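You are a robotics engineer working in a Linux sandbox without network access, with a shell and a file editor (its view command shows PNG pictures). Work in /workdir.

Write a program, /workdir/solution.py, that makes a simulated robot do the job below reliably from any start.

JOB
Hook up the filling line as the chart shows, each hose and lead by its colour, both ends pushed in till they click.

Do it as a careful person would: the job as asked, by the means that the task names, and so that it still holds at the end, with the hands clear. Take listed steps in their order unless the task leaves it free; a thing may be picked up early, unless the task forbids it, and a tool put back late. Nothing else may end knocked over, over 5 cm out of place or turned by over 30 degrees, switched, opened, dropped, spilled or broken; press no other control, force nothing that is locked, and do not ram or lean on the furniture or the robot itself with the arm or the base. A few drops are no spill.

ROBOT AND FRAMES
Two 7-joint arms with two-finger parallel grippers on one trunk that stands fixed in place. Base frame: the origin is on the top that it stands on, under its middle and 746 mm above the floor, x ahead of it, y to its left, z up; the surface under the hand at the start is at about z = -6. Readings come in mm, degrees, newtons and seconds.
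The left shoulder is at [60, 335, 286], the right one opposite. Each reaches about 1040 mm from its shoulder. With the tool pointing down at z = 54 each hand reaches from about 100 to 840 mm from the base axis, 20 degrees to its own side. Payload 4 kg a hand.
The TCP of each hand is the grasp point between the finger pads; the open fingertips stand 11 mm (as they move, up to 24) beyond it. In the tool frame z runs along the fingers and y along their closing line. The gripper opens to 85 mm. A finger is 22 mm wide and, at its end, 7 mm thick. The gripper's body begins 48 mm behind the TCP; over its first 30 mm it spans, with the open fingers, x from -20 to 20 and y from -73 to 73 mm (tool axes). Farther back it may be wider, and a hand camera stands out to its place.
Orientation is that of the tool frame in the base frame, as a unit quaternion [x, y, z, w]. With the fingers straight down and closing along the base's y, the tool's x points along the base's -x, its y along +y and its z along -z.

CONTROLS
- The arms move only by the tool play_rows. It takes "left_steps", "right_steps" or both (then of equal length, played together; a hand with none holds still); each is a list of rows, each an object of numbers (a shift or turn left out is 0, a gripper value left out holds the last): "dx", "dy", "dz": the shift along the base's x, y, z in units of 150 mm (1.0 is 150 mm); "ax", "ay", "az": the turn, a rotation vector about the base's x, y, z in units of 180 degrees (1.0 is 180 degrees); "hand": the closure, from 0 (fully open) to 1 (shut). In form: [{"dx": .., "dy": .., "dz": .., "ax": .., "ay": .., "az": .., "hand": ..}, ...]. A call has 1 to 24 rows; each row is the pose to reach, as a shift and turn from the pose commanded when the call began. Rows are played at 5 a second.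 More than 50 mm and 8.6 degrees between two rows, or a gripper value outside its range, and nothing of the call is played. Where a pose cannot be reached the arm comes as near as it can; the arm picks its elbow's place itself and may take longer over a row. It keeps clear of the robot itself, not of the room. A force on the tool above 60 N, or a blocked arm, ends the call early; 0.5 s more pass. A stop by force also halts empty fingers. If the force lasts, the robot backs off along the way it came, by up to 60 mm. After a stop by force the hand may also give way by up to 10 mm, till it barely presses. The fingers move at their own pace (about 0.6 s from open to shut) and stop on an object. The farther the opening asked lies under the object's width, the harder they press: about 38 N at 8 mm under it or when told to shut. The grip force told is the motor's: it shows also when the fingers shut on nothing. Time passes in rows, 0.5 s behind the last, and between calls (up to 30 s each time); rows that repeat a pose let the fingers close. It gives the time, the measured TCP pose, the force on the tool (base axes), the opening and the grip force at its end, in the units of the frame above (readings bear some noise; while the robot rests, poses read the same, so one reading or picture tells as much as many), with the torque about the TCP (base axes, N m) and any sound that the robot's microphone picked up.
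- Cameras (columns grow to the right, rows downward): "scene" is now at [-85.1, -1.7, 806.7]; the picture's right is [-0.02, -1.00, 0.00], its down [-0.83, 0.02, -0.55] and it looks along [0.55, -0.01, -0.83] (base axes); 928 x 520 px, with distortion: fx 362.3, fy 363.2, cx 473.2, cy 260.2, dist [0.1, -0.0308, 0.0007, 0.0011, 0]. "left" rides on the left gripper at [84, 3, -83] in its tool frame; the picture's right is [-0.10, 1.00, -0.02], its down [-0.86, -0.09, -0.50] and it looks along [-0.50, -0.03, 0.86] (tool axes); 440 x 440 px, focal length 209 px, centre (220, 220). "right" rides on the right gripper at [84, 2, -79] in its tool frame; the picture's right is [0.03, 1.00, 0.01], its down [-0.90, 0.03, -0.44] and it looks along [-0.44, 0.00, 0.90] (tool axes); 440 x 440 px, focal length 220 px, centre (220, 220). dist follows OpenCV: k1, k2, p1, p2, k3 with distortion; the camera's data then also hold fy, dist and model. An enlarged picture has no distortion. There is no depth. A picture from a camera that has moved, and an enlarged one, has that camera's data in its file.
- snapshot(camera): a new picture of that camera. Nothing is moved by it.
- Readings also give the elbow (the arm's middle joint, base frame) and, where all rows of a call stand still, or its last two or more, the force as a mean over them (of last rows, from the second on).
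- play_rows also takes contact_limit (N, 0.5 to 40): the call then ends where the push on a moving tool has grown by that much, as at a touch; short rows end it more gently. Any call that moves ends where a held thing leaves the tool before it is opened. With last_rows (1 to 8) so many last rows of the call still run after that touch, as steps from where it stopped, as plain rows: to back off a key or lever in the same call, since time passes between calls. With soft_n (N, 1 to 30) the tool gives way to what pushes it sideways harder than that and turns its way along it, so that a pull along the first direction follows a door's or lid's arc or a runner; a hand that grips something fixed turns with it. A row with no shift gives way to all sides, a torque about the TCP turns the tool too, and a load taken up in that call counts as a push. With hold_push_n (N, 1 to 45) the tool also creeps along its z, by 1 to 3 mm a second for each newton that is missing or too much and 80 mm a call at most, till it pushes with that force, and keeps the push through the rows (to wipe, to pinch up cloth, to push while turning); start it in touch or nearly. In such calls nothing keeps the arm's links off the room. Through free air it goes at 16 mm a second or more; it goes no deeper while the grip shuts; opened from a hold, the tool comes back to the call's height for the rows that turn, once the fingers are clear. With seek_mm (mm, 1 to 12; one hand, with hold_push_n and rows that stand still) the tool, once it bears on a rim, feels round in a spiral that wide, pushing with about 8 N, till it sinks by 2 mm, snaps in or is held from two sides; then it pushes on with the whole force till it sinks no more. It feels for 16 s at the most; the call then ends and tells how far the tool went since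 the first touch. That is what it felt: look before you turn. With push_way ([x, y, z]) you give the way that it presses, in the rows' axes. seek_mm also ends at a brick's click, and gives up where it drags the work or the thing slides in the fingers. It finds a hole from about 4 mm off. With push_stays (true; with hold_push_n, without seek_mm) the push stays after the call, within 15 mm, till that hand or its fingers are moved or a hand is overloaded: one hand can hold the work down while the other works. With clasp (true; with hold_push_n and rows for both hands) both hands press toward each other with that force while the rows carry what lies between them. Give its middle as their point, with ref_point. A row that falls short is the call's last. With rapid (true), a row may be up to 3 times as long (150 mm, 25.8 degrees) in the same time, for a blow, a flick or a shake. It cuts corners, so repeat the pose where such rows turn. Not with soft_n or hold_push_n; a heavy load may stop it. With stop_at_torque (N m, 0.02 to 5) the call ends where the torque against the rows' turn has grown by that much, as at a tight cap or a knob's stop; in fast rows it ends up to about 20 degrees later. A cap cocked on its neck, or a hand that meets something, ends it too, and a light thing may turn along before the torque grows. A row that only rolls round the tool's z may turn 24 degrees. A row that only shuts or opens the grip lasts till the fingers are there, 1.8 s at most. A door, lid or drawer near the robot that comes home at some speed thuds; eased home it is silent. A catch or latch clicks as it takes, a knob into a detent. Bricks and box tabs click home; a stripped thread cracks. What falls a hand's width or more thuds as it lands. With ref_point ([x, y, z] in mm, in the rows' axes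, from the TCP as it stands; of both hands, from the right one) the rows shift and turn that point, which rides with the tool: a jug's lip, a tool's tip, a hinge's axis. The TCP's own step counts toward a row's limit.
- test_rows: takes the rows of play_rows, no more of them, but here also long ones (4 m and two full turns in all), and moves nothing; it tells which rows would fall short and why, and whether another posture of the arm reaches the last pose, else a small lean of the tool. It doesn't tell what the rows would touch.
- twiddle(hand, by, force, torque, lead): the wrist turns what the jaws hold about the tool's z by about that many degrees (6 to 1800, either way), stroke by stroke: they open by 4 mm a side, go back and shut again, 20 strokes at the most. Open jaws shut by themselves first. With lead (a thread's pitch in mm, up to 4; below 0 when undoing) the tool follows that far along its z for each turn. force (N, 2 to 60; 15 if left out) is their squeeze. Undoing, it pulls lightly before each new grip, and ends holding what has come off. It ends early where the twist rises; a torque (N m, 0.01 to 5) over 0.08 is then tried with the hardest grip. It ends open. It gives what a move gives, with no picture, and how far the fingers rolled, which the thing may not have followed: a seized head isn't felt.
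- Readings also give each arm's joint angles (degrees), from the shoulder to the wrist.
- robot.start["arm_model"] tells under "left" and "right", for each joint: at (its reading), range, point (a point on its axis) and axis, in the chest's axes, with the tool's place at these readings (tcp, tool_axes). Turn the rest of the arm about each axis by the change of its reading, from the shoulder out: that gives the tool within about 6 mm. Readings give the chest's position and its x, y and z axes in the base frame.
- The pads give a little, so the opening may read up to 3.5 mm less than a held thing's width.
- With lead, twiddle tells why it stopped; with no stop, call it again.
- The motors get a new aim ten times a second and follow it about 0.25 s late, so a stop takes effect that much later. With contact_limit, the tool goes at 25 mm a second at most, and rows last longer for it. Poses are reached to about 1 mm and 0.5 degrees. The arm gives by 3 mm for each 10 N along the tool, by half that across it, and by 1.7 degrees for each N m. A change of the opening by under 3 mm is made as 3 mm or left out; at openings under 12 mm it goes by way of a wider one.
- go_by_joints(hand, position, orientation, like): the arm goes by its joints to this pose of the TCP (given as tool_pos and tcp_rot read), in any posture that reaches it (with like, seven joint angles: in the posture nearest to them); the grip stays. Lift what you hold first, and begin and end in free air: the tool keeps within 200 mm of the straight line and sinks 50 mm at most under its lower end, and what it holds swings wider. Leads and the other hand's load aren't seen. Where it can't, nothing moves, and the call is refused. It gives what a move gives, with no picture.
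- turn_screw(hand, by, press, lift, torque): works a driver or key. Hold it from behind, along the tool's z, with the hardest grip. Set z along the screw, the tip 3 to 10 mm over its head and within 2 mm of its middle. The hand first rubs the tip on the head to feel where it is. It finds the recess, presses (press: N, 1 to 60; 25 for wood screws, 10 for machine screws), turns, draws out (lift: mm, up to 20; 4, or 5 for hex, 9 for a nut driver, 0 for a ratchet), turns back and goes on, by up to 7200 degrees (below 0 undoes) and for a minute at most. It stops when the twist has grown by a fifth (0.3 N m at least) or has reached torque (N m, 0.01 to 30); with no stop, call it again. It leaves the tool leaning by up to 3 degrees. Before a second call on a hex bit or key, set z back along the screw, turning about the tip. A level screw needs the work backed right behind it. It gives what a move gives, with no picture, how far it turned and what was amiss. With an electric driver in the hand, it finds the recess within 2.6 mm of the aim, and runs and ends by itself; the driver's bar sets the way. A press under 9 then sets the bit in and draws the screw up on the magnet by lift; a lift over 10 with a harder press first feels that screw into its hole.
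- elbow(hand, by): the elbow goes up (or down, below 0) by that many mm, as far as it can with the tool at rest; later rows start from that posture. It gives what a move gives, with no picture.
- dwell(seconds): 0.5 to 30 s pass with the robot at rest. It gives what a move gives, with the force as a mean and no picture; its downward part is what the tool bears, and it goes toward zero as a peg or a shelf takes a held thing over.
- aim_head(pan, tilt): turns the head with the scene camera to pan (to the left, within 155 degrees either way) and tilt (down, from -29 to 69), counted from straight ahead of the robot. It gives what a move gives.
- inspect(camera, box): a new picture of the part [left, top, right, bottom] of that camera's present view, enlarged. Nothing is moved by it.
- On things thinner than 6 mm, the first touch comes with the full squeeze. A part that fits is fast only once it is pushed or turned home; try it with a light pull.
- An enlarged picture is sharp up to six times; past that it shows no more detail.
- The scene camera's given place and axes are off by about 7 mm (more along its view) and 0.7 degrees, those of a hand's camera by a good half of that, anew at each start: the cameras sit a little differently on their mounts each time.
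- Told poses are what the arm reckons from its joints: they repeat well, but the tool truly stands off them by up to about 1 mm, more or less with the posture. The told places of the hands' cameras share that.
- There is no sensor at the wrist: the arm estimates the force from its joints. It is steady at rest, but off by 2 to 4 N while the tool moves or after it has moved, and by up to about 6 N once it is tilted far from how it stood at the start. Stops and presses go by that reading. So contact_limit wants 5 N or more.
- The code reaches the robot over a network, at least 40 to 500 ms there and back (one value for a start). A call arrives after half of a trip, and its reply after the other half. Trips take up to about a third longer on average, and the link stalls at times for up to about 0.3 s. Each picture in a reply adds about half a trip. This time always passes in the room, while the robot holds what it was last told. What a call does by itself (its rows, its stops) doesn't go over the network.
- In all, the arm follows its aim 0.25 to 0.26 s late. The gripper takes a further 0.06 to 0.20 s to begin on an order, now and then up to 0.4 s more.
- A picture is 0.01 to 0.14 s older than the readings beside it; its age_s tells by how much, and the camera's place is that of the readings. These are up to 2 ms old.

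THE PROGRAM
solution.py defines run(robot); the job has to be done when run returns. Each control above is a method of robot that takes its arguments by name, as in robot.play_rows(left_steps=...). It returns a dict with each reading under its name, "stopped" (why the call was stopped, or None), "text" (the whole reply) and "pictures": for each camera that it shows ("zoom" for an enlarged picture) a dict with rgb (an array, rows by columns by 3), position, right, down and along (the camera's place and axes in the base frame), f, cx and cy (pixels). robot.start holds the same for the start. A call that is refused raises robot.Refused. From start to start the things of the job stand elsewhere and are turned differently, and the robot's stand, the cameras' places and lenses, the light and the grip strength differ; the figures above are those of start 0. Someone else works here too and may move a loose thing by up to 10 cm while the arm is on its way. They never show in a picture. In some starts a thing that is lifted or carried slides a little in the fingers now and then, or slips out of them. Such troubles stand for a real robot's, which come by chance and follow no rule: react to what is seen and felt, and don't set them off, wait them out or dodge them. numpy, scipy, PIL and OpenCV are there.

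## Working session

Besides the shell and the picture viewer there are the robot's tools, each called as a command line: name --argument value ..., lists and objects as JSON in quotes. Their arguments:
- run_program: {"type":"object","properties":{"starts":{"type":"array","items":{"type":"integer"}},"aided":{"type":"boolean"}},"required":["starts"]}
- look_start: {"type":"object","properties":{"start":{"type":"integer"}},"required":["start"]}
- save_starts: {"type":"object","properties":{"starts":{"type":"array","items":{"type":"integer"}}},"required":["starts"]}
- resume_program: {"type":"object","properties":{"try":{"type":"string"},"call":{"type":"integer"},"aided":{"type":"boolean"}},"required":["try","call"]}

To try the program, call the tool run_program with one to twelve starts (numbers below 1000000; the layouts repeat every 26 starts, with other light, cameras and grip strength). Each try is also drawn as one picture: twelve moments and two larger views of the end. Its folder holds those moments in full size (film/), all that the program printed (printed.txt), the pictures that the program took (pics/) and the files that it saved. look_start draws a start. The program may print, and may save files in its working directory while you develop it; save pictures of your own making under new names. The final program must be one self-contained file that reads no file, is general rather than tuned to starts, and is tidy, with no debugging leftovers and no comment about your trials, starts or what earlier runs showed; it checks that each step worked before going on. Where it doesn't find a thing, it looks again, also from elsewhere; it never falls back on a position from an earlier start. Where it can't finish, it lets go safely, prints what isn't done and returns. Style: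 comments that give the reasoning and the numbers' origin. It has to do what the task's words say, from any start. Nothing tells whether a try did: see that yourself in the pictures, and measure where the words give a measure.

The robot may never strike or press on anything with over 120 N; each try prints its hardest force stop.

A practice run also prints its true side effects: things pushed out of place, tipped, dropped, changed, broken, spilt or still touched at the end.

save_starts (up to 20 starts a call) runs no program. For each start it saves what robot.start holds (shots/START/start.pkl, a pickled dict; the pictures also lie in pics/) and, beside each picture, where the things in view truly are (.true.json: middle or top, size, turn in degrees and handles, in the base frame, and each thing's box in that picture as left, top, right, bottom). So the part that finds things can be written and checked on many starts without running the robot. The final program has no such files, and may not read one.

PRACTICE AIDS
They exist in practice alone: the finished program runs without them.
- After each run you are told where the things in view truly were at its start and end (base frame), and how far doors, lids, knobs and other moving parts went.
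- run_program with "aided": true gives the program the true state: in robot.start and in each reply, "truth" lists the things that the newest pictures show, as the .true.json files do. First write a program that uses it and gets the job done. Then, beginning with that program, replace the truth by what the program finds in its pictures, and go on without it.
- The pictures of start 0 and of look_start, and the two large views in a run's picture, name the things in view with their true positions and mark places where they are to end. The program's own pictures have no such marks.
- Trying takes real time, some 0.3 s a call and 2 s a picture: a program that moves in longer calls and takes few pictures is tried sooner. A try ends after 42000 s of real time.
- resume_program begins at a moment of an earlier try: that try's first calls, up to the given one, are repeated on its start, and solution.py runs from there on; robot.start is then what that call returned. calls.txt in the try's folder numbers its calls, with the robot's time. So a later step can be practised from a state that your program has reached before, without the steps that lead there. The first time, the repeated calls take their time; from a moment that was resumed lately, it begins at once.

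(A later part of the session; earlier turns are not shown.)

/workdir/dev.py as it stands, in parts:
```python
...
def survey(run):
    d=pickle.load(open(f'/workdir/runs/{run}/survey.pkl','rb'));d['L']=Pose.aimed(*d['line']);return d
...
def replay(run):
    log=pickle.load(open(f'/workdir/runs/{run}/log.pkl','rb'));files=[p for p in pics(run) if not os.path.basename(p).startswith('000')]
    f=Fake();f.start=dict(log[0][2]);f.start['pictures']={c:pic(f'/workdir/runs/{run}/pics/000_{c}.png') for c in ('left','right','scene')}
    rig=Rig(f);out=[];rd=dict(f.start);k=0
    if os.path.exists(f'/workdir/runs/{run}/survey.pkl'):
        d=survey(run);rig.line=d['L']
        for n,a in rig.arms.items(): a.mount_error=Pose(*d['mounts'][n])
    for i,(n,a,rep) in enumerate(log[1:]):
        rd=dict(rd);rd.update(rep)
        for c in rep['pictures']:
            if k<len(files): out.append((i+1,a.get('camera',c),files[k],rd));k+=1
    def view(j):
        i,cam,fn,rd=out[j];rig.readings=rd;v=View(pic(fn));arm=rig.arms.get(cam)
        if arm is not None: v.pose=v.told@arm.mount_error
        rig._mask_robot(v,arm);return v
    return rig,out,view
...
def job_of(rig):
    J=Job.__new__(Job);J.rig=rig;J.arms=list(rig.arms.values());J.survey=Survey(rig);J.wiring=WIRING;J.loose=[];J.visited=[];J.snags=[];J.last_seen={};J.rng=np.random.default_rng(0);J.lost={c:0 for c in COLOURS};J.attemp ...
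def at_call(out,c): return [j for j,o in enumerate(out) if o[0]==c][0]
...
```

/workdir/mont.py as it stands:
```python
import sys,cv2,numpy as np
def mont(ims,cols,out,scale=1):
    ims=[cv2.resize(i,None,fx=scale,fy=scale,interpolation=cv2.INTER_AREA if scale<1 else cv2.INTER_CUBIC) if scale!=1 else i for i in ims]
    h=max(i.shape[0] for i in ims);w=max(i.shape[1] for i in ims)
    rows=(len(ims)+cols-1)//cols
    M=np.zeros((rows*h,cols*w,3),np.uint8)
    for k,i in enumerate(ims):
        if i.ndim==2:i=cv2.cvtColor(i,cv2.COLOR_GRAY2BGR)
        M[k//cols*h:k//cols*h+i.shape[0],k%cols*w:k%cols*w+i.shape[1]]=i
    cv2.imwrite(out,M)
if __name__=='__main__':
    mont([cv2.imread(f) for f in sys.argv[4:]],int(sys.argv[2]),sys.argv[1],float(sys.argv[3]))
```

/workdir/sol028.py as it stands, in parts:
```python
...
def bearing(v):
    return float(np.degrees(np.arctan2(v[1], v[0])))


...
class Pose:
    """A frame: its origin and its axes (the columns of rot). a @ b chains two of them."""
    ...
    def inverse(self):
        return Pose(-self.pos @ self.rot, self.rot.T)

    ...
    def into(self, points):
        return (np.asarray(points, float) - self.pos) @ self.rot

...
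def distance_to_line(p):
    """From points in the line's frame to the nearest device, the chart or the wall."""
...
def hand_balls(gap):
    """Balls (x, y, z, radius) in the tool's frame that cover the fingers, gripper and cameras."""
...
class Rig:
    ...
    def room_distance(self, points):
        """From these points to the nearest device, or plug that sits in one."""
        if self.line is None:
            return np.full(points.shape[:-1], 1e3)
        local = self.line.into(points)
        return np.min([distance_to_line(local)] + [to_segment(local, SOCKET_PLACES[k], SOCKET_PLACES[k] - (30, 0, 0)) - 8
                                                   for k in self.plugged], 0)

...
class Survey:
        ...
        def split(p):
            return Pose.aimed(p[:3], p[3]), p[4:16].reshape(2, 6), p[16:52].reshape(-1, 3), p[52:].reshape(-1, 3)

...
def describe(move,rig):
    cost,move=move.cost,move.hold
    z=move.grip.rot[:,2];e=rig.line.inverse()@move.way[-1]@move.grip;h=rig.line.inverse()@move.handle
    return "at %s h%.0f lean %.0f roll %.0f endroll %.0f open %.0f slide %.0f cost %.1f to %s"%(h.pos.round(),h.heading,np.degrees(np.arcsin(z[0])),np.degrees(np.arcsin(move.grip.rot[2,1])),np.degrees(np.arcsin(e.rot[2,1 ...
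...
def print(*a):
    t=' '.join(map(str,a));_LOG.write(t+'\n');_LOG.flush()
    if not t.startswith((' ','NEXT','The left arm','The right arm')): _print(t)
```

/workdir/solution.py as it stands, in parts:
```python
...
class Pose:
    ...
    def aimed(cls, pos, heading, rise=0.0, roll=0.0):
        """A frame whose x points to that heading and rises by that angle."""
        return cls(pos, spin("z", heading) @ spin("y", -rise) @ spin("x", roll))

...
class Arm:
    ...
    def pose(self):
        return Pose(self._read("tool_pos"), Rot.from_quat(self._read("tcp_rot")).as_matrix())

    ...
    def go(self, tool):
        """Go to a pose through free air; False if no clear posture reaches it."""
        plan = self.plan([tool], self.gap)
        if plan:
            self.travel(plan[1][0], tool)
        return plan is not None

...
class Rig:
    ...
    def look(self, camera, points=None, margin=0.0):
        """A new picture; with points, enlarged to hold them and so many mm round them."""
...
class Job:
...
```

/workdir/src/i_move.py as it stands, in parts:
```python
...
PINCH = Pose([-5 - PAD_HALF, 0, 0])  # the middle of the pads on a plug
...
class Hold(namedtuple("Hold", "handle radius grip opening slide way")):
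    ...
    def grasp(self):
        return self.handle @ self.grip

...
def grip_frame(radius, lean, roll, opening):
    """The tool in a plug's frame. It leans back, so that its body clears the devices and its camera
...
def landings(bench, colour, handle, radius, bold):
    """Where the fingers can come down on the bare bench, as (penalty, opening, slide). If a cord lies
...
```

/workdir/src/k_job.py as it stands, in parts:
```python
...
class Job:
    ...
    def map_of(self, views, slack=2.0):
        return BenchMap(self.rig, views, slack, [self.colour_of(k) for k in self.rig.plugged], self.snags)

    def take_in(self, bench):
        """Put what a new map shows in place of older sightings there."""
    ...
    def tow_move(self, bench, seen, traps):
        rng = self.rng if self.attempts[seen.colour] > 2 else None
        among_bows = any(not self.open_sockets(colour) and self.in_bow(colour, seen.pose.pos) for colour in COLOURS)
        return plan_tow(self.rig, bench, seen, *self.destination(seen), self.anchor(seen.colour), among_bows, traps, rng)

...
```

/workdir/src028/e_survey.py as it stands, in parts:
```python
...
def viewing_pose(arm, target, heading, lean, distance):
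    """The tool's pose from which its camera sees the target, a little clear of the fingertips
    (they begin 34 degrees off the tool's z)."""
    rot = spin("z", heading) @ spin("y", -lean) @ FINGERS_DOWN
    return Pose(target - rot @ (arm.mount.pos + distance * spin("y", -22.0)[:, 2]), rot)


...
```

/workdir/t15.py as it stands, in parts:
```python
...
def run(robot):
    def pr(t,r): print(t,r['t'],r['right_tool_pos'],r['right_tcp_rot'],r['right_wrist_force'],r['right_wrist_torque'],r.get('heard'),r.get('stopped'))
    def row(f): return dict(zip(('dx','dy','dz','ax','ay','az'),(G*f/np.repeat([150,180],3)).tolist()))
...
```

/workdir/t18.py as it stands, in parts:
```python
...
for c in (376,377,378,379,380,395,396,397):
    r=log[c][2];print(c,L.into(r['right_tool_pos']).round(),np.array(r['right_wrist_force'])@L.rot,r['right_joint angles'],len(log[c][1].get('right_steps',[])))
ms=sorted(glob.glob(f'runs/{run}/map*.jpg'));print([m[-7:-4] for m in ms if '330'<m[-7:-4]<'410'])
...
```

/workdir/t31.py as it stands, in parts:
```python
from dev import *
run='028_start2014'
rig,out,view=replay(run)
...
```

View /workdir/v/a.png

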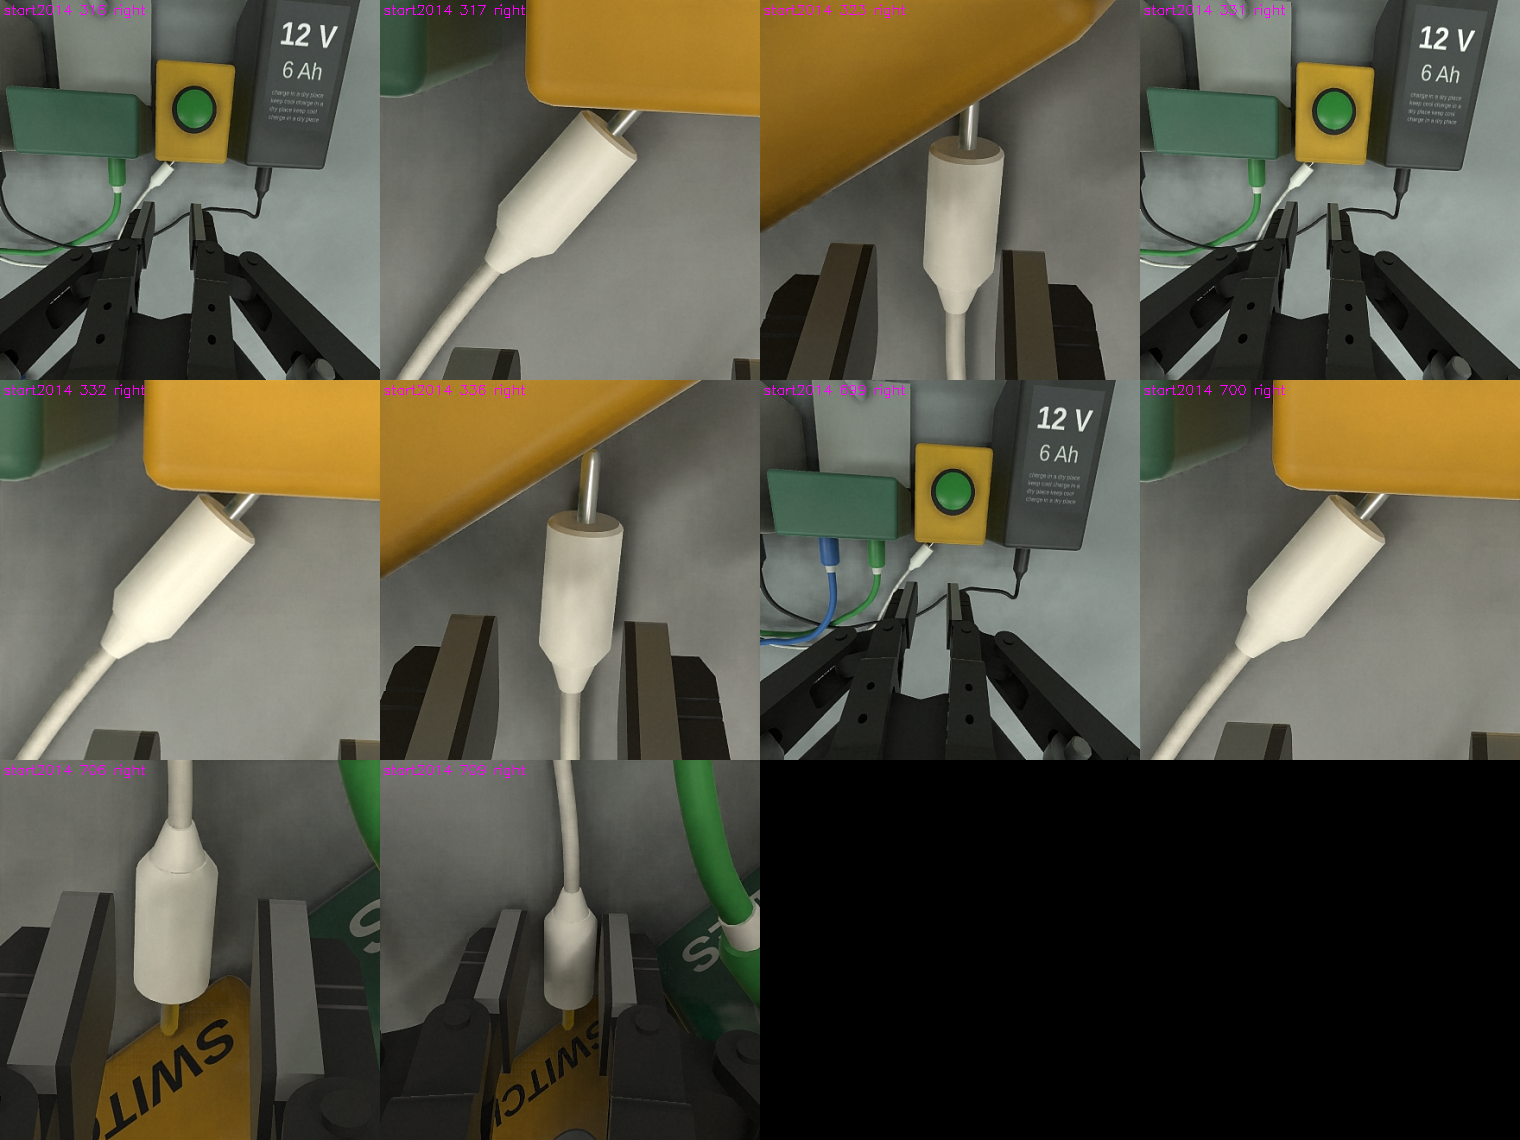

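```bash
cd /workdir && cat src/d_kin.py
```

```text
# ---------------------------------------------------------------------------------- the arms

JOINT_GIVE = np.array([1.05, 0.4, 1.1, 1.25, 3.2, 2.5, 2.5]) / 1000  # radians for each N m, as the joints read under load


class Kinematics:
    """One arm. With all joints at zero it points straight up and its axes are z, y, z, y, z, y, z."""

    def __init__(self, model, chest):
        points = np.array(model["point"] + [model["tcp"]], float) + chest
        axes = np.array(model["axis"], float)
        tool = np.array(model["tool_axes"], float).T
        for i in range(7):
            back = turn(-model["at"][i] * unit(axes[i]))
            points[i + 1:] = (points[i + 1:] - points[i]) @ back.T + points[i]
            axes[i + 1:] = axes[i + 1:] @ back.T
            tool = back @ tool
        self.sign = np.sign(axes[np.arange(7), [2, 1, 2, 1, 2, 1, 2]])
        self.root, self.links, self.tool = points[0], np.diff(points, axis=0), np.round(tool)
        self.low, self.high = np.array(model["range"], float).T
        self.shoulder = np.array([points[0, 0], points[0, 1], points[1, 2]])
        self.upper, self.fore, self.hand = np.diff(points[1::2, 2])

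    def forward(self, q):
        """The seven joints' points and the TCP (..., 8, 3), and the tool's axes."""
        q = np.asarray(q, float) * self.sign
        rot = np.eye(3)
        points = [np.broadcast_to(self.root, q.shape[:-1] + (3,))]
        for i, axis in enumerate("zyzyzyz"):
            rot = rot @ spin(axis, q[..., i])
            points.append(points[-1] + rot @ self.links[i])
        return np.stack(points, -2), rot @ self.tool

    def jacobian(self, q):
        """How the TCP shifts (m) and turns (rad) for a radian of each joint: (..., 7, 6)."""
        points, rot = self.forward(np.asarray(q)[..., None, :] + np.vstack([np.zeros(7), np.eye(7) * 1e-3]))
        twist = rot[..., 1:, :, :] @ np.swapaxes(rot[..., :1, :, :], -1, -2)
        shift = (points[..., 1:, 7, :] - points[..., :1, 7, :]) / 1000
        return np.concatenate([shift, twist[..., [2, 0, 1], [1, 2, 0]]], -1) / np.radians(1e-3)

    def strength(self, q, way):
        """How hard the tool can push that way: a wrist joint stalls at a good 8 N m."""
        return 8.2 / abs(self.jacobian(q)[..., 4:, :3] @ way).max(-1)

    def margin(self, q):
        """How far the joint nearest to its stop is from it."""
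        return np.minimum(q - self.low, self.high - q).min(-1)

    @staticmethod
    def _zyz(m, flip):
        first = np.arctan2(flip * m[:, 1, 2], flip * m[:, 0, 2])
        middle = flip * np.arccos(np.clip(m[:, 2, 2], -1, 1))
        last = np.arctan2(flip * m[:, 2, 1], -flip * m[:, 2, 0])
        return np.degrees(np.stack([first, middle, last], -1))

    def postures(self, tool):
        """All postures that put the TCP there: the elbow swung round the line from the shoulder
        to the wrist, with the shoulder and the wrist each folded either way."""
        swing, shoulder_flip, wrist_flip = (g.ravel() for g in np.meshgrid(
            np.radians(np.arange(-80, 81, 8.0)), (1.0, -1.0), (1.0, -1.0)))
        wrist = tool.pos - tool.rot[:, 2] * self.hand
        aim = np.tile(wrist, (len(swing), 1))
        # The closed form leaves out the joints' sideways offsets (13 mm); two more rounds mend that.
        for _ in range(3):
            span = length(aim - self.shoulder)
            way = (aim - self.shoulder) / span[:, None]
            bend = np.arccos(np.clip((span ** 2 - self.upper ** 2 - self.fore ** 2)
                                     / (2 * self.upper * self.fore), -1, 1))
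            lift = np.arctan2(self.fore * np.sin(bend), self.upper + self.fore * np.cos(bend))
            side = unit(np.cross([0, 0, 1.0], unit(wrist - self.shoulder)))
            up = unit(np.cross(way, side))
            out = np.cos(swing)[:, None] * up + np.sin(swing)[:, None] * np.cross(up, way)
            along = np.cos(lift)[:, None] * way + np.sin(lift)[:, None] * out
            hinge = np.cross(out, way)
            upper = np.stack([np.cross(hinge, along), hinge, along], -1)
            rest = (upper @ spin("y", np.degrees(bend))).transpose(0, 2, 1) @ tool.rot @ self.tool.T
            q = np.c_[self._zyz(upper, shoulder_flip), np.degrees(bend), self._zyz(rest, wrist_flip)] * self.sign
            miss = tool.pos - self.forward(q)[0][:, 7]
            aim += miss
        return q[(length(miss) < 2) & (self.margin(q) > 4)]


def fingertip(gap):
    """How far the fingertips stand beyond the TCP. They swing on 57 mm links: 11 open, 24 shut."""
    return np.sqrt(57.15 ** 2 - (gap / 2 - 5.4) ** 2) - 33.2


def hand_balls(gap):
    """Balls (x, y, z, radius) in the tool's frame that cover the fingers, gripper and cameras."""
    tip, half = fingertip(gap), gap / 2
    balls = [(0, 0, -100, 44), (0, 0, -140, 48), (50, 0, -100, 24), (88, 0, -92, 30), (50, 28, -160, 32), (50, -28, -160, 32)]
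    for side in (1, -1):
        balls += [(x, side * (half + 3.5), tip - z, 4) for x in (-7, 7) for z in (4, 22)]
        balls += [(0, side * y, z, 17) for y, z in np.linspace((half + 17, tip - 52), (56, -69), 3)]  # the linkage
        balls += [(0, side * 20, -62, 21)]
    return np.array(balls, float)


def finger_solids(gap):
    """The corners of the fingers' parts in the tool's frame, to mask them in the hand's pictures."""
    tip, half = fingertip(gap), gap / 2
    parts = [(13, [(half - 1.5, tip + 2.5), (half + 10, tip + 2.5), (half - 1.5, tip - 40), (half + 15, tip - 40)]),
             (22, [(half - 1, tip - 35), (half + 18, tip - 35), (half + 36, tip - 50), (78, -75), (0, -75)]),
             (22, [(0, -46), (45, -46), (45, -75), (0, -75)])]
    return [np.array([(x, side * y, z) for x in (-wide, wide) for y, z in outline], float)
            for wide, outline in parts for side in (1, -1)]


def to_segment(points, a, b):
    share = np.clip(((points - a) * (b - a)).sum(-1) / np.maximum(((b - a) ** 2).sum(-1), 1e-9), 0, 1)
    return length(points - a - share[..., None] * (b - a))


# The head's mast as capsules (end, end, radius): its foot with the turning plate, and its pole.
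MAST = [(np.array([0, 0, 0.0]), np.array([0, 0, 90.0]), 56), (np.array([-40, 0, 105.0]), np.array([50, 0, 105.0]), 30),
        (np.array([-10, 0, 110.0]), np.array([-100, 0, 800.0]), 30)]
PAD_HALF = 11.0  # half a finger's width
FREE_HEIGHT = 100.0  # the TCP travels at least so high over the bench, clear of all cords


class Arm:
    """One arm: its readings, its planning and its moves."""

    def __init__(self, rig, name):
        start = rig.robot.start
        self.rig, self.name = rig, name
        self.kin = Kinematics(start["arm_model"][name], np.array(start["chest position"]))
        self.aim = self.pose  # the commanded pose, from which rows count
        self.lens = View(start["pictures"][name])
        self.mount = self.pose.inverse() @ self.lens.told
        self.mount_error = Pose(np.zeros(3))  # the camera's true place, in the frame of its told one

    def _read(self, what):
        return np.array(self.rig.readings[f"{self.name}_{what}"], float)

    @property
    def pose(self):
        return Pose(self._read("tool_pos"), Rot.from_quat(self._read("tcp_rot")).as_matrix())

    @property
    def joints(self):
        return self._read("joint angles")

    @property
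    def force(self):
        return self._read("wrist_force")

    @property
    def gap(self):
        return float(self._read("finger_gap"))

    @property
    def other(self):
        return self.rig.arms[HANDS[1 - HANDS.index(self.name)]]

    def capsules(self):
        """Column, shoulder, upper arm, forearm and hand as they stand: (end, end, radius)."""
        p = self.kin.forward(self.joints)[0]
        foot = np.append(self.kin.shoulder[:2], 0.0)
        return [(foot, p[1], 50), (p[1], p[1], 72), (p[1], p[3], 58), (p[3], p[5], 58), (p[5], p[6], 58), (p[6], p[7], 100)]

    # --- planning

    def clearance(self, q, gap):
        """Free room round the arm's links and round its hand, for each posture."""
        p, rot = self.kin.forward(q)
        balls = hand_balls(gap)
        hand = p[:, 7, None] + np.einsum("nij,kj->nki", rot, balls[:, :3])
        links = np.stack([p[:, a] + s * (p[:, b] - p[:, a]) for a, b, shares in (
            (1, 3, (0.4, 0.6, 0.8, 1.0)), (3, 5, (0.25, 0.5, 0.75, 1.0)), (5, 6, (0.35, 0.7))) for s in shares], 1)
        points = np.concatenate([links, hand], 1)
        # The links are 45 mm in radius and up to 70 over a joint; 10 more allow for the elbow's drift.
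        radii = np.concatenate([[58, 58, 62, 78, 60, 55, 55, 66, 52, 50], balls[:, 3]])
        room = self.rig.room_distance(points)
        for a, b, radius in MAST + self.other.capsules():
            room = np.minimum(room, to_segment(points, a, b) - radius - 10)
        own = [(a, b, r) for a, b, r in self.capsules()[:2]] + [(p[:, 1, None], p[:, 3, None], 50)]
        for a, b, radius in own:
            room[:, 7:] = np.minimum(room[:, 7:], to_segment(points[:, 7:], a, b) - radius - 10)
        room -= radii
        return room[:, :10].min(1), room[:, 10:].min(1)

    def options(self, tool, gap):
        """The clear postures for a pose, with a cost for being near a stop, a singularity or a thing."""
        q = self.kin.postures(tool)
        q = q[(q[:, 3] > 16) & (abs(q[:, 5]) > 8)]
        if not len(q):
            return q, np.zeros(0)
        links, hand = self.clearance(q, gap)
        cost = (3 * ramp(self.kin.margin(q), 18, 4) ** 2 + 2 * ramp(abs(q[:, 5]), 25, 8) ** 2
                + 2 * ramp(q[:, 3], 45, 16) ** 2 + 3 * ramp(links, 50, 0) ** 2)
        clear = (links > 0) & (hand > 0)
        return q[clear], cost[clear]

    def plan(self, tools, gap, from_here=False, push=None):
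        """The cheapest smooth run of postures through these poses as (cost, postures), or None.
        The cost is roughly in seconds. With from_here, the first follows smoothly on the present one.
        push is a force that the last should be able to give."""
        last, total, steps = self.joints[None], np.zeros(1), []
        for tool in tools:
            q, cost = self.options(tool, gap)
            if not len(q):
                return None
            change = abs(q[:, None] - last[None])
            through = total + change.max(-1) / 40 + length(change) / 60
            if steps or from_here:
                through = through + np.where(change.max(-1) > 45, np.inf, (change.max(-1) / 30) ** 2)
            last, total = q, through.min(1) + cost * 4 / (len(tools) + 3)
            if not np.isfinite(total).any():
                return None
            steps.append((q, through.argmin(1)))
        if push is not None:
            total = total + 2 * np.maximum(length(push) - self.kin.strength(last, unit(push)), 0)
        k, run = total.argmin(), []
        for q, came_from in reversed(steps):
            run.insert(0, q[k])
            k = came_from[k]
        return total.min(), run

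    def _route(self, goal, attempt):
        """A short, clear way to a posture, straight in the joints or by way of one or two others;
        None if none is found. Each attempt gives another."""
        here = self.joints
        ends = np.array([here, goal])
        floor = min(self.rig.bench + FREE_HEIGHT, *(self.kin.forward(ends)[0][:, 7, 2] - 5))
        least = min(5.0, np.minimum(*self.clearance(ends, self.gap)).min() - 1)

        def clear(a, b):
            q = np.linspace(a, b, int(abs(b - a).max() / 2.5) + 2)
            return self.kin.forward(q)[0][:, 7, 2].min() >= floor and np.minimum(*self.clearance(q, self.gap)).min() >= least

        if attempt == 0 and clear(here, goal):
            return [here, goal]
        rng = np.random.default_rng(attempt)
        vias = here + rng.uniform(0, 1, (300, 1)) * (goal - here) + rng.uniform(5, 50, (300, 1)) * rng.normal(size=(300, 7))
        vias[::2, 1] *= rng.uniform(0.4, 1, 150)  # there is more room with the shoulder raised
        vias = np.clip(vias, self.kin.low + 12, self.kin.high - 6)
        firsts, lasts = vias[[clear(here, via) for via in vias]], vias[[clear(via, goal) for via in vias]]
        between = length(firsts[:, None] - lasts)
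        total = length(firsts - here)[:, None] + between + 15 * (between > 0) + length(goal - lasts)
        for i, j in zip(*np.unravel_index(np.argsort(total, axis=None)[:600], total.shape)):
            if clear(firsts[i], lasts[j]):
                return [here, firsts[i], lasts[j], goal] if between[i, j] else [here, firsts[i], goal]
        return None

    # --- moving

    def _by_joints(self, q, tool=None):
        if tool is None:
            points, rot = self.kin.forward(q)
            tool = Pose(points[7], rot)
        reply = self.rig.call("go_by_joints", hand=self.name, position=tool.pos.tolist(),
                              orientation=Rot.from_matrix(tool.rot).as_quat().tolist(), like=q.tolist())
        self.aim = self.pose if reply["stopped"] else tool
        if reply["stopped"]:
            raise Trouble(f"the {self.name} arm was stopped: {reply['stopped']}")

    def _legs(self, a, b):
        """Postures from a to b, so close that the robot keeps to the checked way (the last joint only
        rolls the tool). It refuses a leg on which the tool, or the wrist behind a level hand, sinks by 50 mm."""
        points, rot = self.kin.forward(np.linspace(a, b, 9))
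        wrist, tool = points[:, 5, 2], points[:, 7, 2]
        sinks = max(min(tool[0], tool[-1]) - tool.min(), (wrist[0] - wrist[-1] - max(tool[0] - tool[-1], 0)) * (rot[-1, 2, 2] > -0.3))
        count = int(np.ceil(max(abs(b - a)[:6].max() / 50, abs(b - a)[6] / 120, sinks / 40)))
        if count < 2:
            return [b]
        stops = np.linspace(a, b, count + 1)
        return [q for ends in zip(stops, stops[1:]) for q in self._legs(*ends)]

    def travel(self, goal, tool=None):
        """Go to a posture through free air."""
        for attempt in range(6):
            way = self._route(goal, attempt)
            if way is None:
                continue
            try:
                for q in [q for ends in zip(way, way[1:]) for q in self._legs(*ends)][:-1]:
                    self._by_joints(q)
                self._by_joints(goal, tool)
                return
            except self.rig.robot.Refused as refusal:
                print(f"The {self.name} arm tries another way: {refusal}")
        raise Trouble(f"the {self.name} arm finds no clear way")

    def go(self, tool):
        """Go to a pose through free air; False if no clear posture reaches it."""
        plan = self.plan([tool], self.gap)
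        if plan:
            self.travel(plan[1][0], tool)
        return plan is not None

    def brace(self, tools, push):
        """With the tool at rest, swing the elbow to where the arm can go on through these poses and
        then give that push: two wrist joints have to share it."""
        plan = self.plan([self.aim] * 4 + tools, self.gap, from_here=True, push=push)
        for q in plan[1][:4] if plan else []:
            if abs(q - self.joints).max() > 7:
                self._by_joints(q, self.aim)

    def glide(self, *tools, step=20.0, gap=None, limit=None):
        """Move the tool through these poses on straight lines, step mm a row. With a limit it stops
        where it meets that force. True if it got to the end."""
        poses, last = [], self.aim
        for tool in tools:
            shift, rotvec = tool.pos - last.pos, turn_vector(tool.rot @ last.rot.T)
            count = int(np.ceil(max(length(shift) / step, length(rotvec) / 6.0, 0.1)))
            poses += [Pose(last.pos + s * shift, turn(s * rotvec) @ last.rot) for s in np.arange(1, count + 1) / count]
            last = tool
        for first in range(0, len(poses), 24):
            part, rows = poses[first:first + 24], []
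            for pose in part:
                numbers = np.r_[(pose.pos - self.aim.pos) / 150, turn_vector(pose.rot @ self.aim.rot.T) / 180]
                rows.append(dict(zip(("dx", "dy", "dz", "ax", "ay", "az"), numbers.tolist())))
                if gap is not None:
                    rows[-1]["hand"] = float(np.clip(1 - gap / 85, 0, 1))
            guard = {} if limit is None else {"contact_limit": limit}
            if self.rig.call("play_rows", **{f"{self.name}_steps": rows}, **guard)["stopped"]:
                self.aim = self.pose
                return False
            self.aim = part[-1]
        return True

    def settle(self, tool, limit=None):
        """Reach a pose closely: the arm stops up to 1 mm off its aim, so aim past by what is missing."""
        if not self.glide(tool, limit=limit):
            return False
        for _ in range(4):
            lack, twist = tool.pos - self.pose.pos, turn_vector(tool.rot @ self.pose.rot.T)
            if length(lack) < 0.2 and length(twist) < 0.3 or length(self.aim.pos + lack - tool.pos) > 4:
                break
            self.glide(Pose(self.aim.pos + lack, turn(twist) @ self.aim.rot))
        return True

    def set_gap(self, gap):
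        if gap == 0 or abs(self.gap - gap) > 2.5:
            self.glide(self.aim, self.aim, gap=gap)

    def rise(self):
        """Straight up to the height of free travel."""
        lack = self.rig.bench + FREE_HEIGHT + 25 - self.aim.pos[2]
        if lack > 20:
            self.glide(self.aim.shifted(lack * UP))

    def park(self):
        """Fold the arm over its own column: there it hides nothing and is out of the other's way."""
        here = self.joints
        rests = [np.array([j1, j2, j3, 72.0, j5, j6, np.clip(here[6], -155, 155)])
                 for j1, j2, j3 in ((0, -24, 0), (155, 24, 160), (-155, 24, -160))
                 for j5, j6 in ((0, 103), (158, -103), (-158, -103))]
        goal = min(rests, key=lambda q: length(q - here))
        if abs(goal - here).max() > 12:
            self.rise()
            self.travel(goal)


class Rig:
    """The robot: its newest readings, what it heard, its cameras and the room round it."""

    def __init__(self, robot):
        self.robot, self.readings, self.heard = robot, dict(robot.start), ""
        self.arms = {name: Arm(self, name) for name in HANDS}
        self.head = View(robot.start["pictures"]["scene"])
        self.line = None
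        self.plugged = {}  # socket's number: whether its plug is known to be home

    def call(self, control, **arguments):
        reply = getattr(self.robot, control)(**arguments)
        self.readings.update(reply)
        self.heard += str(reply.get("heard") or "")
        return reply

    @property
    def bench(self):
        return 0.0 if self.line is None else self.line.pos[2]

    def room_distance(self, points):
        """From these points to the nearest device, or plug that sits in one."""
        if self.line is None:
            return np.full(points.shape[:-1], 1e3)
        local = self.line.into(points)
        return np.min([distance_to_line(local)] + [to_segment(local, SOCKET_PLACES[k], SOCKET_PLACES[k] - (30, 0, 0)) - 8
                                                   for k in self.plugged], 0)

    def look(self, camera, points=None, margin=0.0):
        """A new picture; with points, enlarged to hold them and so many mm round them."""
        arm = self.arms.get(camera)
        if points is None:
            view = View(self.call("snapshot", camera=camera)["pictures"][camera])
            if arm is None:
                self.head = view
        else:
            lens = self.head if arm is None else arm.lens
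            if arm is not None:
                lens.pose = arm.pose @ arm.mount @ arm.mount_error
            points = np.atleast_2d(points)
            uv, pad = lens.project(points), margin * lens.pixels_per_mm(points)[:, None]
            low, high = np.clip((uv - pad).min(0), 0, lens.size), np.clip((uv + pad).max(0), 0, lens.size)
            half = np.maximum((high - low) / 2, lens.size / 12)  # past six times it gets no sharper
            middle = np.clip((low + high) / 2, half, lens.size - half)
            box = np.round(np.r_[middle - half, middle + half]).astype(int).tolist()
            view = View(self.call("inspect", camera=camera, box=box)["pictures"]["zoom"])
        if arm is not None:
            view.pose = view.told @ arm.mount_error
        self._mask_robot(view, arm)
        return view

    def _mask_robot(self, view, own):
        """Mark where the robot shows, for its white arms and black fingers look like the leads."""
        solids, capsules = [], list(MAST)
        for arm in self.arms.values():
            capsules += arm.capsules()[:3] if arm is own else arm.capsules()
            x, y, _ = arm.kin.shoulder
            solids.append(np.array([(x + a, y + b, self.bench) for a in (-62, 62) for b in (-62, 62)]))  # its foot plate
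        if own is not None:
            solids += [own.pose.out(corners) for corners in finger_solids(own.gap)]
        for corners in solids:
            if view.pose.into(corners)[:, 2].min() > 5:
                cv2.fillConvexPoly(view.hidden, cv2.convexHull(view.project(corners).astype(np.int32)), 1)
        ball = unit(np.array([p for p in itertools.product((-1, 0, 1), repeat=3) if any(p)]))
        for a, b, radius in capsules:
            for centre in np.linspace(a, b, int(2 * length(b - a) / radius) + 1):
                corners = centre + 1.08 * radius * ball
                if view.pose.into(corners)[:, 2].min() > 60:
                    cv2.fillConvexPoly(view.hidden, cv2.convexHull(view.project(corners).astype(np.int32)), 1)
```

```bash
cd /workdir && cat > t32.py <<'E'
from dev import *
run='028_start2014'
rig,out,view=replay(run)
log=pickle.load(open(f'/workdir/runs/{run}/log.pkl','rb'))
L=rig.line
for i,(n,a,r) in enumerate(log):
    if i>310 and r.get('stopped'):
        h='right' if 'right_steps' in a else 'left'
        T=Pose(r[h+'_tool_pos'],Rot.from_quat(r[h+'_tcp_rot']).as_matrix())
        cam=T.out(rig.arms[h].mount.pos)
        F=np.array(r[h+'_wrist_force']);M=np.array(r[h+'_wrist_torque'])
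        print(i,h,'tcp',L.into(T.pos).round(),'cam',L.into(cam).round(),'F',(F@L.rot).round(),'M',(M@L.rot).round(2),r['stopped'][:70])
E
python3 t32.py
```

```text
337 right tcp [ -28. -567.   37.] cam [  17. -634.  114.] F [-4. -4.  1.] M [ 0.31 -0.35  0.06] stopped in row 3 (right hand): the force on the tool changed by as muc
338 right tcp [ -28. -566.   37.] cam [  16. -634.  114.] F [-3. -4. -0.] M [ 0.23 -0.33 -0.02] stopped in row 1 (right hand): the force on the tool changed by as muc
353 right tcp [ -31. -561.   30.] cam [  15. -628.  107.] F [-2. -2.  0.] M [ 0.16 -0.37  0.24] stopped in row 1 (right hand): the force on the tool changed by as muc
367 right tcp [ -26. -576.   42.] cam [  14. -651.  115.] F [-1. -2.  1.] M [ 0.22 -0.15  0.27] stopped in row 3 (right hand): the force on the tool changed by as muc
368 right tcp [ -25. -576.   42.] cam [  14. -651.  116.] F [-2. -3.  0.] M [ 0.38 -0.37  0.08] stopped in row 1 (right hand): the force on the tool changed by as muc
415 right tcp [ -31. -561.   29.] cam [  15. -628.  106.] F [-0. -3. -0.] M [ 0.21 -0.12  0.09] stopped in row 3 (right hand): the force on the tool changed by as muc
508 right tcp [ -28. -567.   38.] cam [  18. -633.  116.] F [-1. -2.  0.] M [ 0.11 -0.2   0.15] stopped in row 3 (right hand): the force on the tool changed by as muc
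509 right tcp [ -29. -567.   34.] cam [  17. -634.  112.] F [-3. -4.  1.] M [ 0.35 -0.27  0.29] stopped in row 1 (right hand): the force on the tool changed by as muc
```

```bash
cd /workdir && cat src/*.py | grep -v '  #dev$' > /tmp/base.py && python3 - <<'E'
import pickle
d=pickle.load(open('/workdir/runs/028_start2014/survey.pkl','rb'))
log=pickle.load(open('/workdir/runs/028_start2014/log.pkl','rb'))
st=log[0][2]
print(d['line'],[k for k in st])
import numpy as np
am=st['arm_model']
open('/workdir/solution.py','w').write(open('/tmp/base.py').read()+f'''

def run(robot):
    st=robot.start
    st.setdefault("arm_model",{am!r})
    st["pictures"]={{c:robot.snapshot(camera=c)["pictures"][c] for c in ("left","right","scene")}}
    job=Job(robot);rig=job.rig
    rig.line=Pose.aimed({np.array(d['line'][0]).tolist()},{float(d['line'][1])})
    r=rig.arms["right"];l=rig.arms["left"]
    cam=r.pose.out(r.mount.pos)
    rig.look("scene",cam,90)
    for heading,lean,dist in ((-70,52,330),(-35,52,330),(-90,40,330)):
        for dd in (0,60,120):
            tool=viewing_pose(l,cam,rig.line.heading+heading,lean,dist+dd)
            try:
                if l.go(tool):
                    rig.look("left",cam,90);print(heading,rig.line.into(tool.out(l.mount.pos)));break
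            except Exception as e: print(e)
''')
E
python3 -m py_compile solution.py; grep -n "def viewing_pose" -A12 src/e_survey.py
```

```text
(array([491.98049335, 123.04733393,  -8.0726659 ]), -0.9077607326952388) ['stopped', 't', 'left_tool_pos', 'left_tcp_rot', 'left_wrist_force', 'left_wrist_torque', 'left_finger_gap', 'left_grip_force', 'left_joint angles', 'left_elbow', 'right_tool_pos', 'right_tcp_rot', 'right_wrist_force', 'right_wrist_torque', 'right_finger_gap', 'right_grip_force', 'right_joint angles', 'right_elbow', 'chest position', 'chest axes', 'head pan, tilt', 'arm_model', 'pictures']
63:def viewing_pose(arm, target, heading, lean, distance):
64-    """The tool's pose from which its camera sees the target, a little clear of the fingertips
65-    (they begin 34 degrees off the tool's z)."""
66-    rot = spin("z", heading) @ spin("y", -lean) @ FINGERS_DOWN
67-    return Pose(target - rot @ (arm.mount.pos + distance * spin("y", -22.0)[:, 2]), rot)
68-
69-
70-class Survey:
71-    """All sightings of sockets. One fit to them gives the line's frame, each socket's place and
72-    how each hand camera truly sits, which is told only to about 4 mm."""
73-
74-    def __init__(self, rig):
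75-        self.rig = rig
```

resume_program --try "028_start2014" --call 338

```text
start 2014: the program ran to its end; ended at 683 s after 12 calls; force stops 0; side effects: none; picture: runs/029_start2014/film.png
truly, at the start (base frame, mm): red hose middle [382.0, 65.0, -2.0]; red coupler middle [322.0, 167.0, 1.0], turned -149.0 degrees; red coupler middle [418.0, -49.0, 1.0], turned 11.0 degrees; yellow hose middle [347.0, 104.0, 2.0]; yellow coupler middle [356.0, 218.0, 1.0], turned 178.0 degrees; yellow coupler middle [351.0, -11.0, 1.0], turned 1.0 degrees; blue hose middle [178.0, -39.0, -3.0]; blue coupler middle [215.0, 138.0, 1.0], turned -1.0 degrees; blue coupler middle [136.0, -214.0, 1.0], turned 145.0 degrees; green hose middle [303.0, -541.0, -3.0]; green coupler middle [357.0, -370.0, 1.0], turned 172.0 degrees; green coupler middle [214.0, -695.0, 1.0], turned -32.0 degrees; white lead middle [391.0, -229.0, -4.0]; white plug middle [268.0, -93.0, 0.0], turned -107.0 degrees; white plug middle [429.0, -409.0, 0.0], turned -16.0 degrees; black lead middle [276.0, -298.0, -4.0]
truly, at the end (base frame, mm): red hose middle [382.0, 65.0, -2.0]; red coupler middle [322.0, 167.0, 1.0], turned -149.0 degrees; red coupler middle [418.0, -49.0, 1.0], turned 11.0 degrees; yellow hose middle [347.0, 104.0, 2.0]; yellow coupler middle [356.0, 218.0, 1.0], turned 178.0 degrees; yellow coupler middle [351.0, -11.0, 1.0], turned 1.0 degrees; blue hose middle [178.0, -39.0, -3.0]; blue coupler middle [215.0, 138.0, 1.0], turned -1.0 degrees; blue coupler middle [136.0, -214.0, 1.0], turned 145.0 degrees; green hose middle [393.0, -285.0, 22.0]; green coupler middle [475.0, -187.0, 39.0], turned 51.0 degrees; green coupler middle [472.0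, -396.0, 39.0], turned 94.0 degrees; white lead middle [380.0, -309.0, 8.0]; white plug middle [475.0, -237.0, 39.0], turned 91.0 degrees; white plug middle [463.0, -438.0, 0.0], turned -130.0 degrees; black lead middle [404.0, -409.0, 21.0]
-70 [ -92.32267089 -336.28487336  204.73299332]
-90 [  16.1717139  -342.99804008  268.69828162]
```

```bash
cd /workdir && cp sol028.py solution.py && rm -f v/a.png && python3 - <<'E'
import cv2,glob,numpy as np
fs=sorted(glob.glob('/workdir/runs/029_start2014/pics/*zoom*.png'));print(fs)
ims=[cv2.imread(f) for f in fs[-3:]]
ims=[cv2.resize(i,None,fx=600/i.shape[0],fy=600/i.shape[0]) for i in ims]
cv2.imwrite('/workdir/v/a.png',np.clip((np.hstack(ims)/255.)**0.7*255,0,255).astype(np.uint8))
E
```

```text
['/workdir/runs/029_start2014/pics/390_zoom.png', '/workdir/runs/029_start2014/pics/394_zoom.png', '/workdir/runs/029_start2014/pics/398_zoom.png']
```

View /workdir/v/a.png

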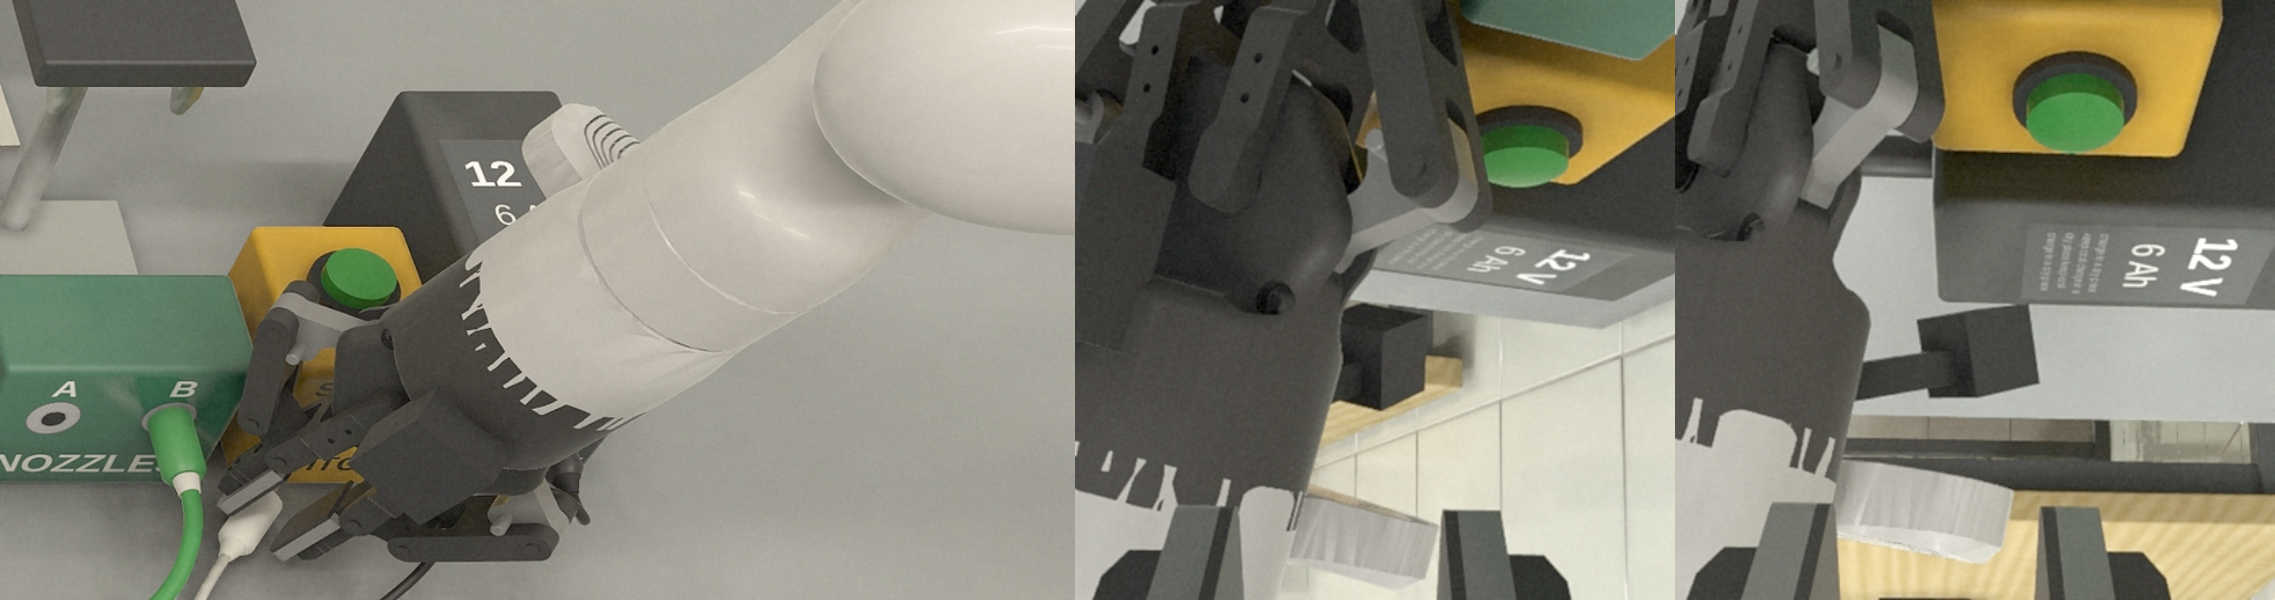

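```bash
cd /workdir && cat >> t32.py <<'E'
        b=hand_balls(r[h+'_finger_gap']);d=distance_to_line(L.into(T.out(b[:,:3])))-b[:,3];k=d.argmin();print('      clearance',d[k].round(1),b[k],L.into(T.out(b[k,:3])))
for i in range(706,712):
    r=log[i][2]
    if 'right_tool_pos' in r:
        h='right';T=Pose(r[h+'_tool_pos'],Rot.from_quat(r[h+'_tcp_rot']).as_matrix())
        b=hand_balls(r[h+'_finger_gap']);d=distance_to_line(L.into(T.out(b[:,:3])))-b[:,3];k=d.argmin();print(i,L.into(T.pos),'clearance',d[k].round(1),b[k],L.into(T.out(b[k,:3])))
E
python3 t32.py | cut -c1-110
python3 - <<'E'
# distribution of first-look heights of plugs that lie flat at last look
import glob,re,numpy as np
H={}
for f in glob.glob('/workdir/runs/02[4578]_*/log.txt'):
    L=open(f).read().splitlines()
    for i,l in enumerate(L):
        if l.startswith(('  HOOK','  TOW')) and L[i-1].startswith('  lying') and i+1<len(L) and L[i+1].startswith('  lying'):
            a,b=L[i-1].split(),L[i+1].split()
            H.setdefault(a[1],[]).append((float(a[-2]),float(a[-3][1:]),float(b[-2]),float(b[-3][1:])))
for c,v in H.items():
    v=np.array(v);print(c,len(v),np.percentile(v,[10,50,90],axis=0).T.round(1).tolist())
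E
```

```text
337 right tcp [ -28. -567.   37.] cam [  17. -634.  114.] F [-4. -4.  1.] M [ 0.31 -0.35  0.06] stopped in row
      clearance 0.8 [  0.   -26.8  -28.22  17.  ] [ -17.06 -553.18   71.37]
338 right tcp [ -28. -566.   37.] cam [  16. -634.  114.] F [-3. -4. -0.] M [ 0.23 -0.33 -0.02] stopped in row
      clearance 1.0 [  0.   -26.8  -28.22  17.  ] [ -17.27 -552.95   71.54]
353 right tcp [ -31. -561.   30.] cam [  15. -628.  107.] F [-2. -2.  0.] M [ 0.16 -0.37  0.24] stopped in row
      clearance -5.0 [ 88.   0. -92.  30.] [  21.88 -636.34  118.06]
367 right tcp [ -26. -576.   42.] cam [  14. -651.  115.] F [-1. -2.  1.] M [ 0.22 -0.15  0.27] stopped in row
      clearance 0.4 [  0.   -26.8  -28.22  17.  ] [ -17.41 -566.07   78.28]
368 right tcp [ -25. -576.   42.] cam [  14. -651.  116.] F [-2. -3.  0.] M [ 0.38 -0.37  0.08] stopped in row
      clearance 0.3 [  0.   -26.8  -28.22  17.  ] [ -17.33 -566.07   78.23]
415 right tcp [ -31. -561.   29.] cam [  15. -628.  106.] F [-0. -3. -0.] M [ 0.21 -0.12  0.09] stopped in row
      clearance -5.3 [ 88.   0. -92.  30.] [  21.96 -636.68  116.8 ]
508 right tcp [ -28. -567.   38.] cam [  18. -633.  116.] F [-1. -2.  0.] M [ 0.11 -0.2   0.15] stopped in row
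      clearance 0.9 [  0.   -26.8  -28.22  17.  ] [ -17.22 -553.01   73.04]
509 right tcp [ -29. -567.   34.] cam [  17. -634.  112.] F [-3. -4.  1.] M [ 0.35 -0.27  0.29] stopped in row
      clearance 1.1 [  0.   -41.4  -48.61  17.  ] [ -12.92 -546.93   92.61]
707 [ -43.94 -552.11   28.47] clearance 11.9 [  0.    41.52 -48.62  17.  ] [ -28.03 -532.29   87.14]
708 [ -30.26 -563.6    28.47] clearance -0.8 [  0.    41.52 -48.62  17.  ] [ -14.5  -543.78   87.19]
710 [ -29.14 -564.58   28.67] clearance -1.2 [  0.    40.12 -48.54  17.  ] [ -14.22 -545.68   86.87]
711 [-150.62 -642.31   29.37] clearance 115.0 [   0.    0. -100.   44.] [-155.14 -671.14  125.02]
red 90 [[1.7, 2.4, 3.1], [-5.4, -3.0, -0.4], [1.2, 1.6, 2.1], [-5.3, -2.6, -0.1]]
yellow 82 [[2.2, 2.8, 3.5], [-8.8, -2.9, -0.7], [1.3, 1.8, 2.3], [-8.6, -2.5, -0.3]]
white 102 [[3.6, 4.5, 7.2], [-5.8, -3.9, 5.4], [2.2, 3.0, 3.9], [-3.6, -2.7, 1.3]]
green 83 [[1.4, 2.1, 3.0], [-0.8, -0.4, 0.0], [1.0, 1.5, 2.0], [-0.4, -0.2, 0.0]]
black 95 [[-0.6, 0.9, 2.0], [-2.9, -1.7, 1.2], [0.1, 0.8, 1.5], [-1.9, -0.5, 0.8]]
blue 84 [[1.9, 2.5, 3.2], [-1.1, -0.6, -0.2], [1.2, 1.6, 2.1], [-0.5, -0.2, -0.1]]
```

```bash
cd /workdir && cat > t33.py <<'E'
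from dev import *
run='028_start2014'
rig,out,view=replay(run)
J=job_of(rig)
rig.plugged={k:True for k in (5,9,7,11,6)}
v=view(at_call(out,331))
for a in J.arms:a.aim=a.pose
b=J.map_of([v]);new=J.take_in(b)
seen=[s for s in new if s.colour=='white'][0]
seen=seen._replace(pose=Pose.aimed([473.7,-445.3,6.6],-39.8,7.8))
print(len(seen.path),seen.under,rig.line.into(seen.path)[::4,:2].round().tolist())
for n in (4,8,13,20,28,36):
    if n+3<len(seen.path):
        spot=Pose.aimed(seen.path[n], bearing(seen.path[n - 3] - seen.path[n + 3]))
        print(n,landings(b,'white',spot@PINCH.inverse(),5,False))
for att in (0,3,3,3,3):
    J.attempts['white']=att
    t=time.time();m=J.tow_move(b,seen,[]);
    balls=hand_balls(m.hold.opening)
    print(m.hold.radius,describe(m,rig),(rig.room_distance(m.hold.grasp.out(balls[:,:3]))-balls[:,3]).min().round(1),round(time.time()-t,1))
for facing in (0,180):
  for lean in (0,20,35):
    h=seen.pose@PINCH@Pose.aimed([0,0,0],facing)@PINCH.inverse();balls=hand_balls(20)
    print(facing,lean,[float((rig.room_distance((h@grip_frame(7,lean,roll,20)).out(balls[:,:3]))-balls[:,3]).min().round(1)) for roll in (-24,-17,-10,0,10,17,24)])
E
python3 t33.py
```

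```text
10 {} [[-40.0, -544.0], [-56.0, -532.0], [-72.0, -521.0]]
4 [(1, 16, 0)]
7 at [ -34. -549.   10.] h141 lean 0 roll -17 endroll -17 open 20 slide 0 cost 8.2 to [-187. -559.] 2.1 0.4
7 at [ -34. -549.   10.] h141 lean 0 roll -17 endroll -17 open 20 slide 0 cost 9.5 to [-187. -559.] 2.1 0.5
7 at [ -34. -549.   10.] h141 lean 0 roll -17 endroll -17 open 20 slide 0 cost 9.1 to [-168. -483.] 2.1 0.5
7 at [ -34. -549.   10.] h141 lean 0 roll -17 endroll -17 open 20 slide 0 cost 9.0 to [-166. -633.] 2.1 0.4
7 at [ -34. -549.   10.] h141 lean 0 roll -17 endroll -17 open 20 slide 0 cost 8.8 to [-166. -633.] 2.1 0.5
0 0 [-19.6, -17.0, -17.0, -14.4, -3.3, 3.8, 8.5]
0 20 [-17.0, -15.6, -16.1, -13.8, -5.1, 1.2, 8.1]
0 35 [-8.0, -12.0, -15.3, -18.3, -10.6, -3.8, 3.4]
180 0 [7.8, 2.1, -3.3, -14.4, -17.0, -17.0, -21.6]
180 20 [-15.3, -13.7, -13.4, -17.0, -17.0, -26.3, -39.3]
180 35 [-30.0, -30.0, -30.0, -30.0, -26.1, -24.9, -28.0]
```

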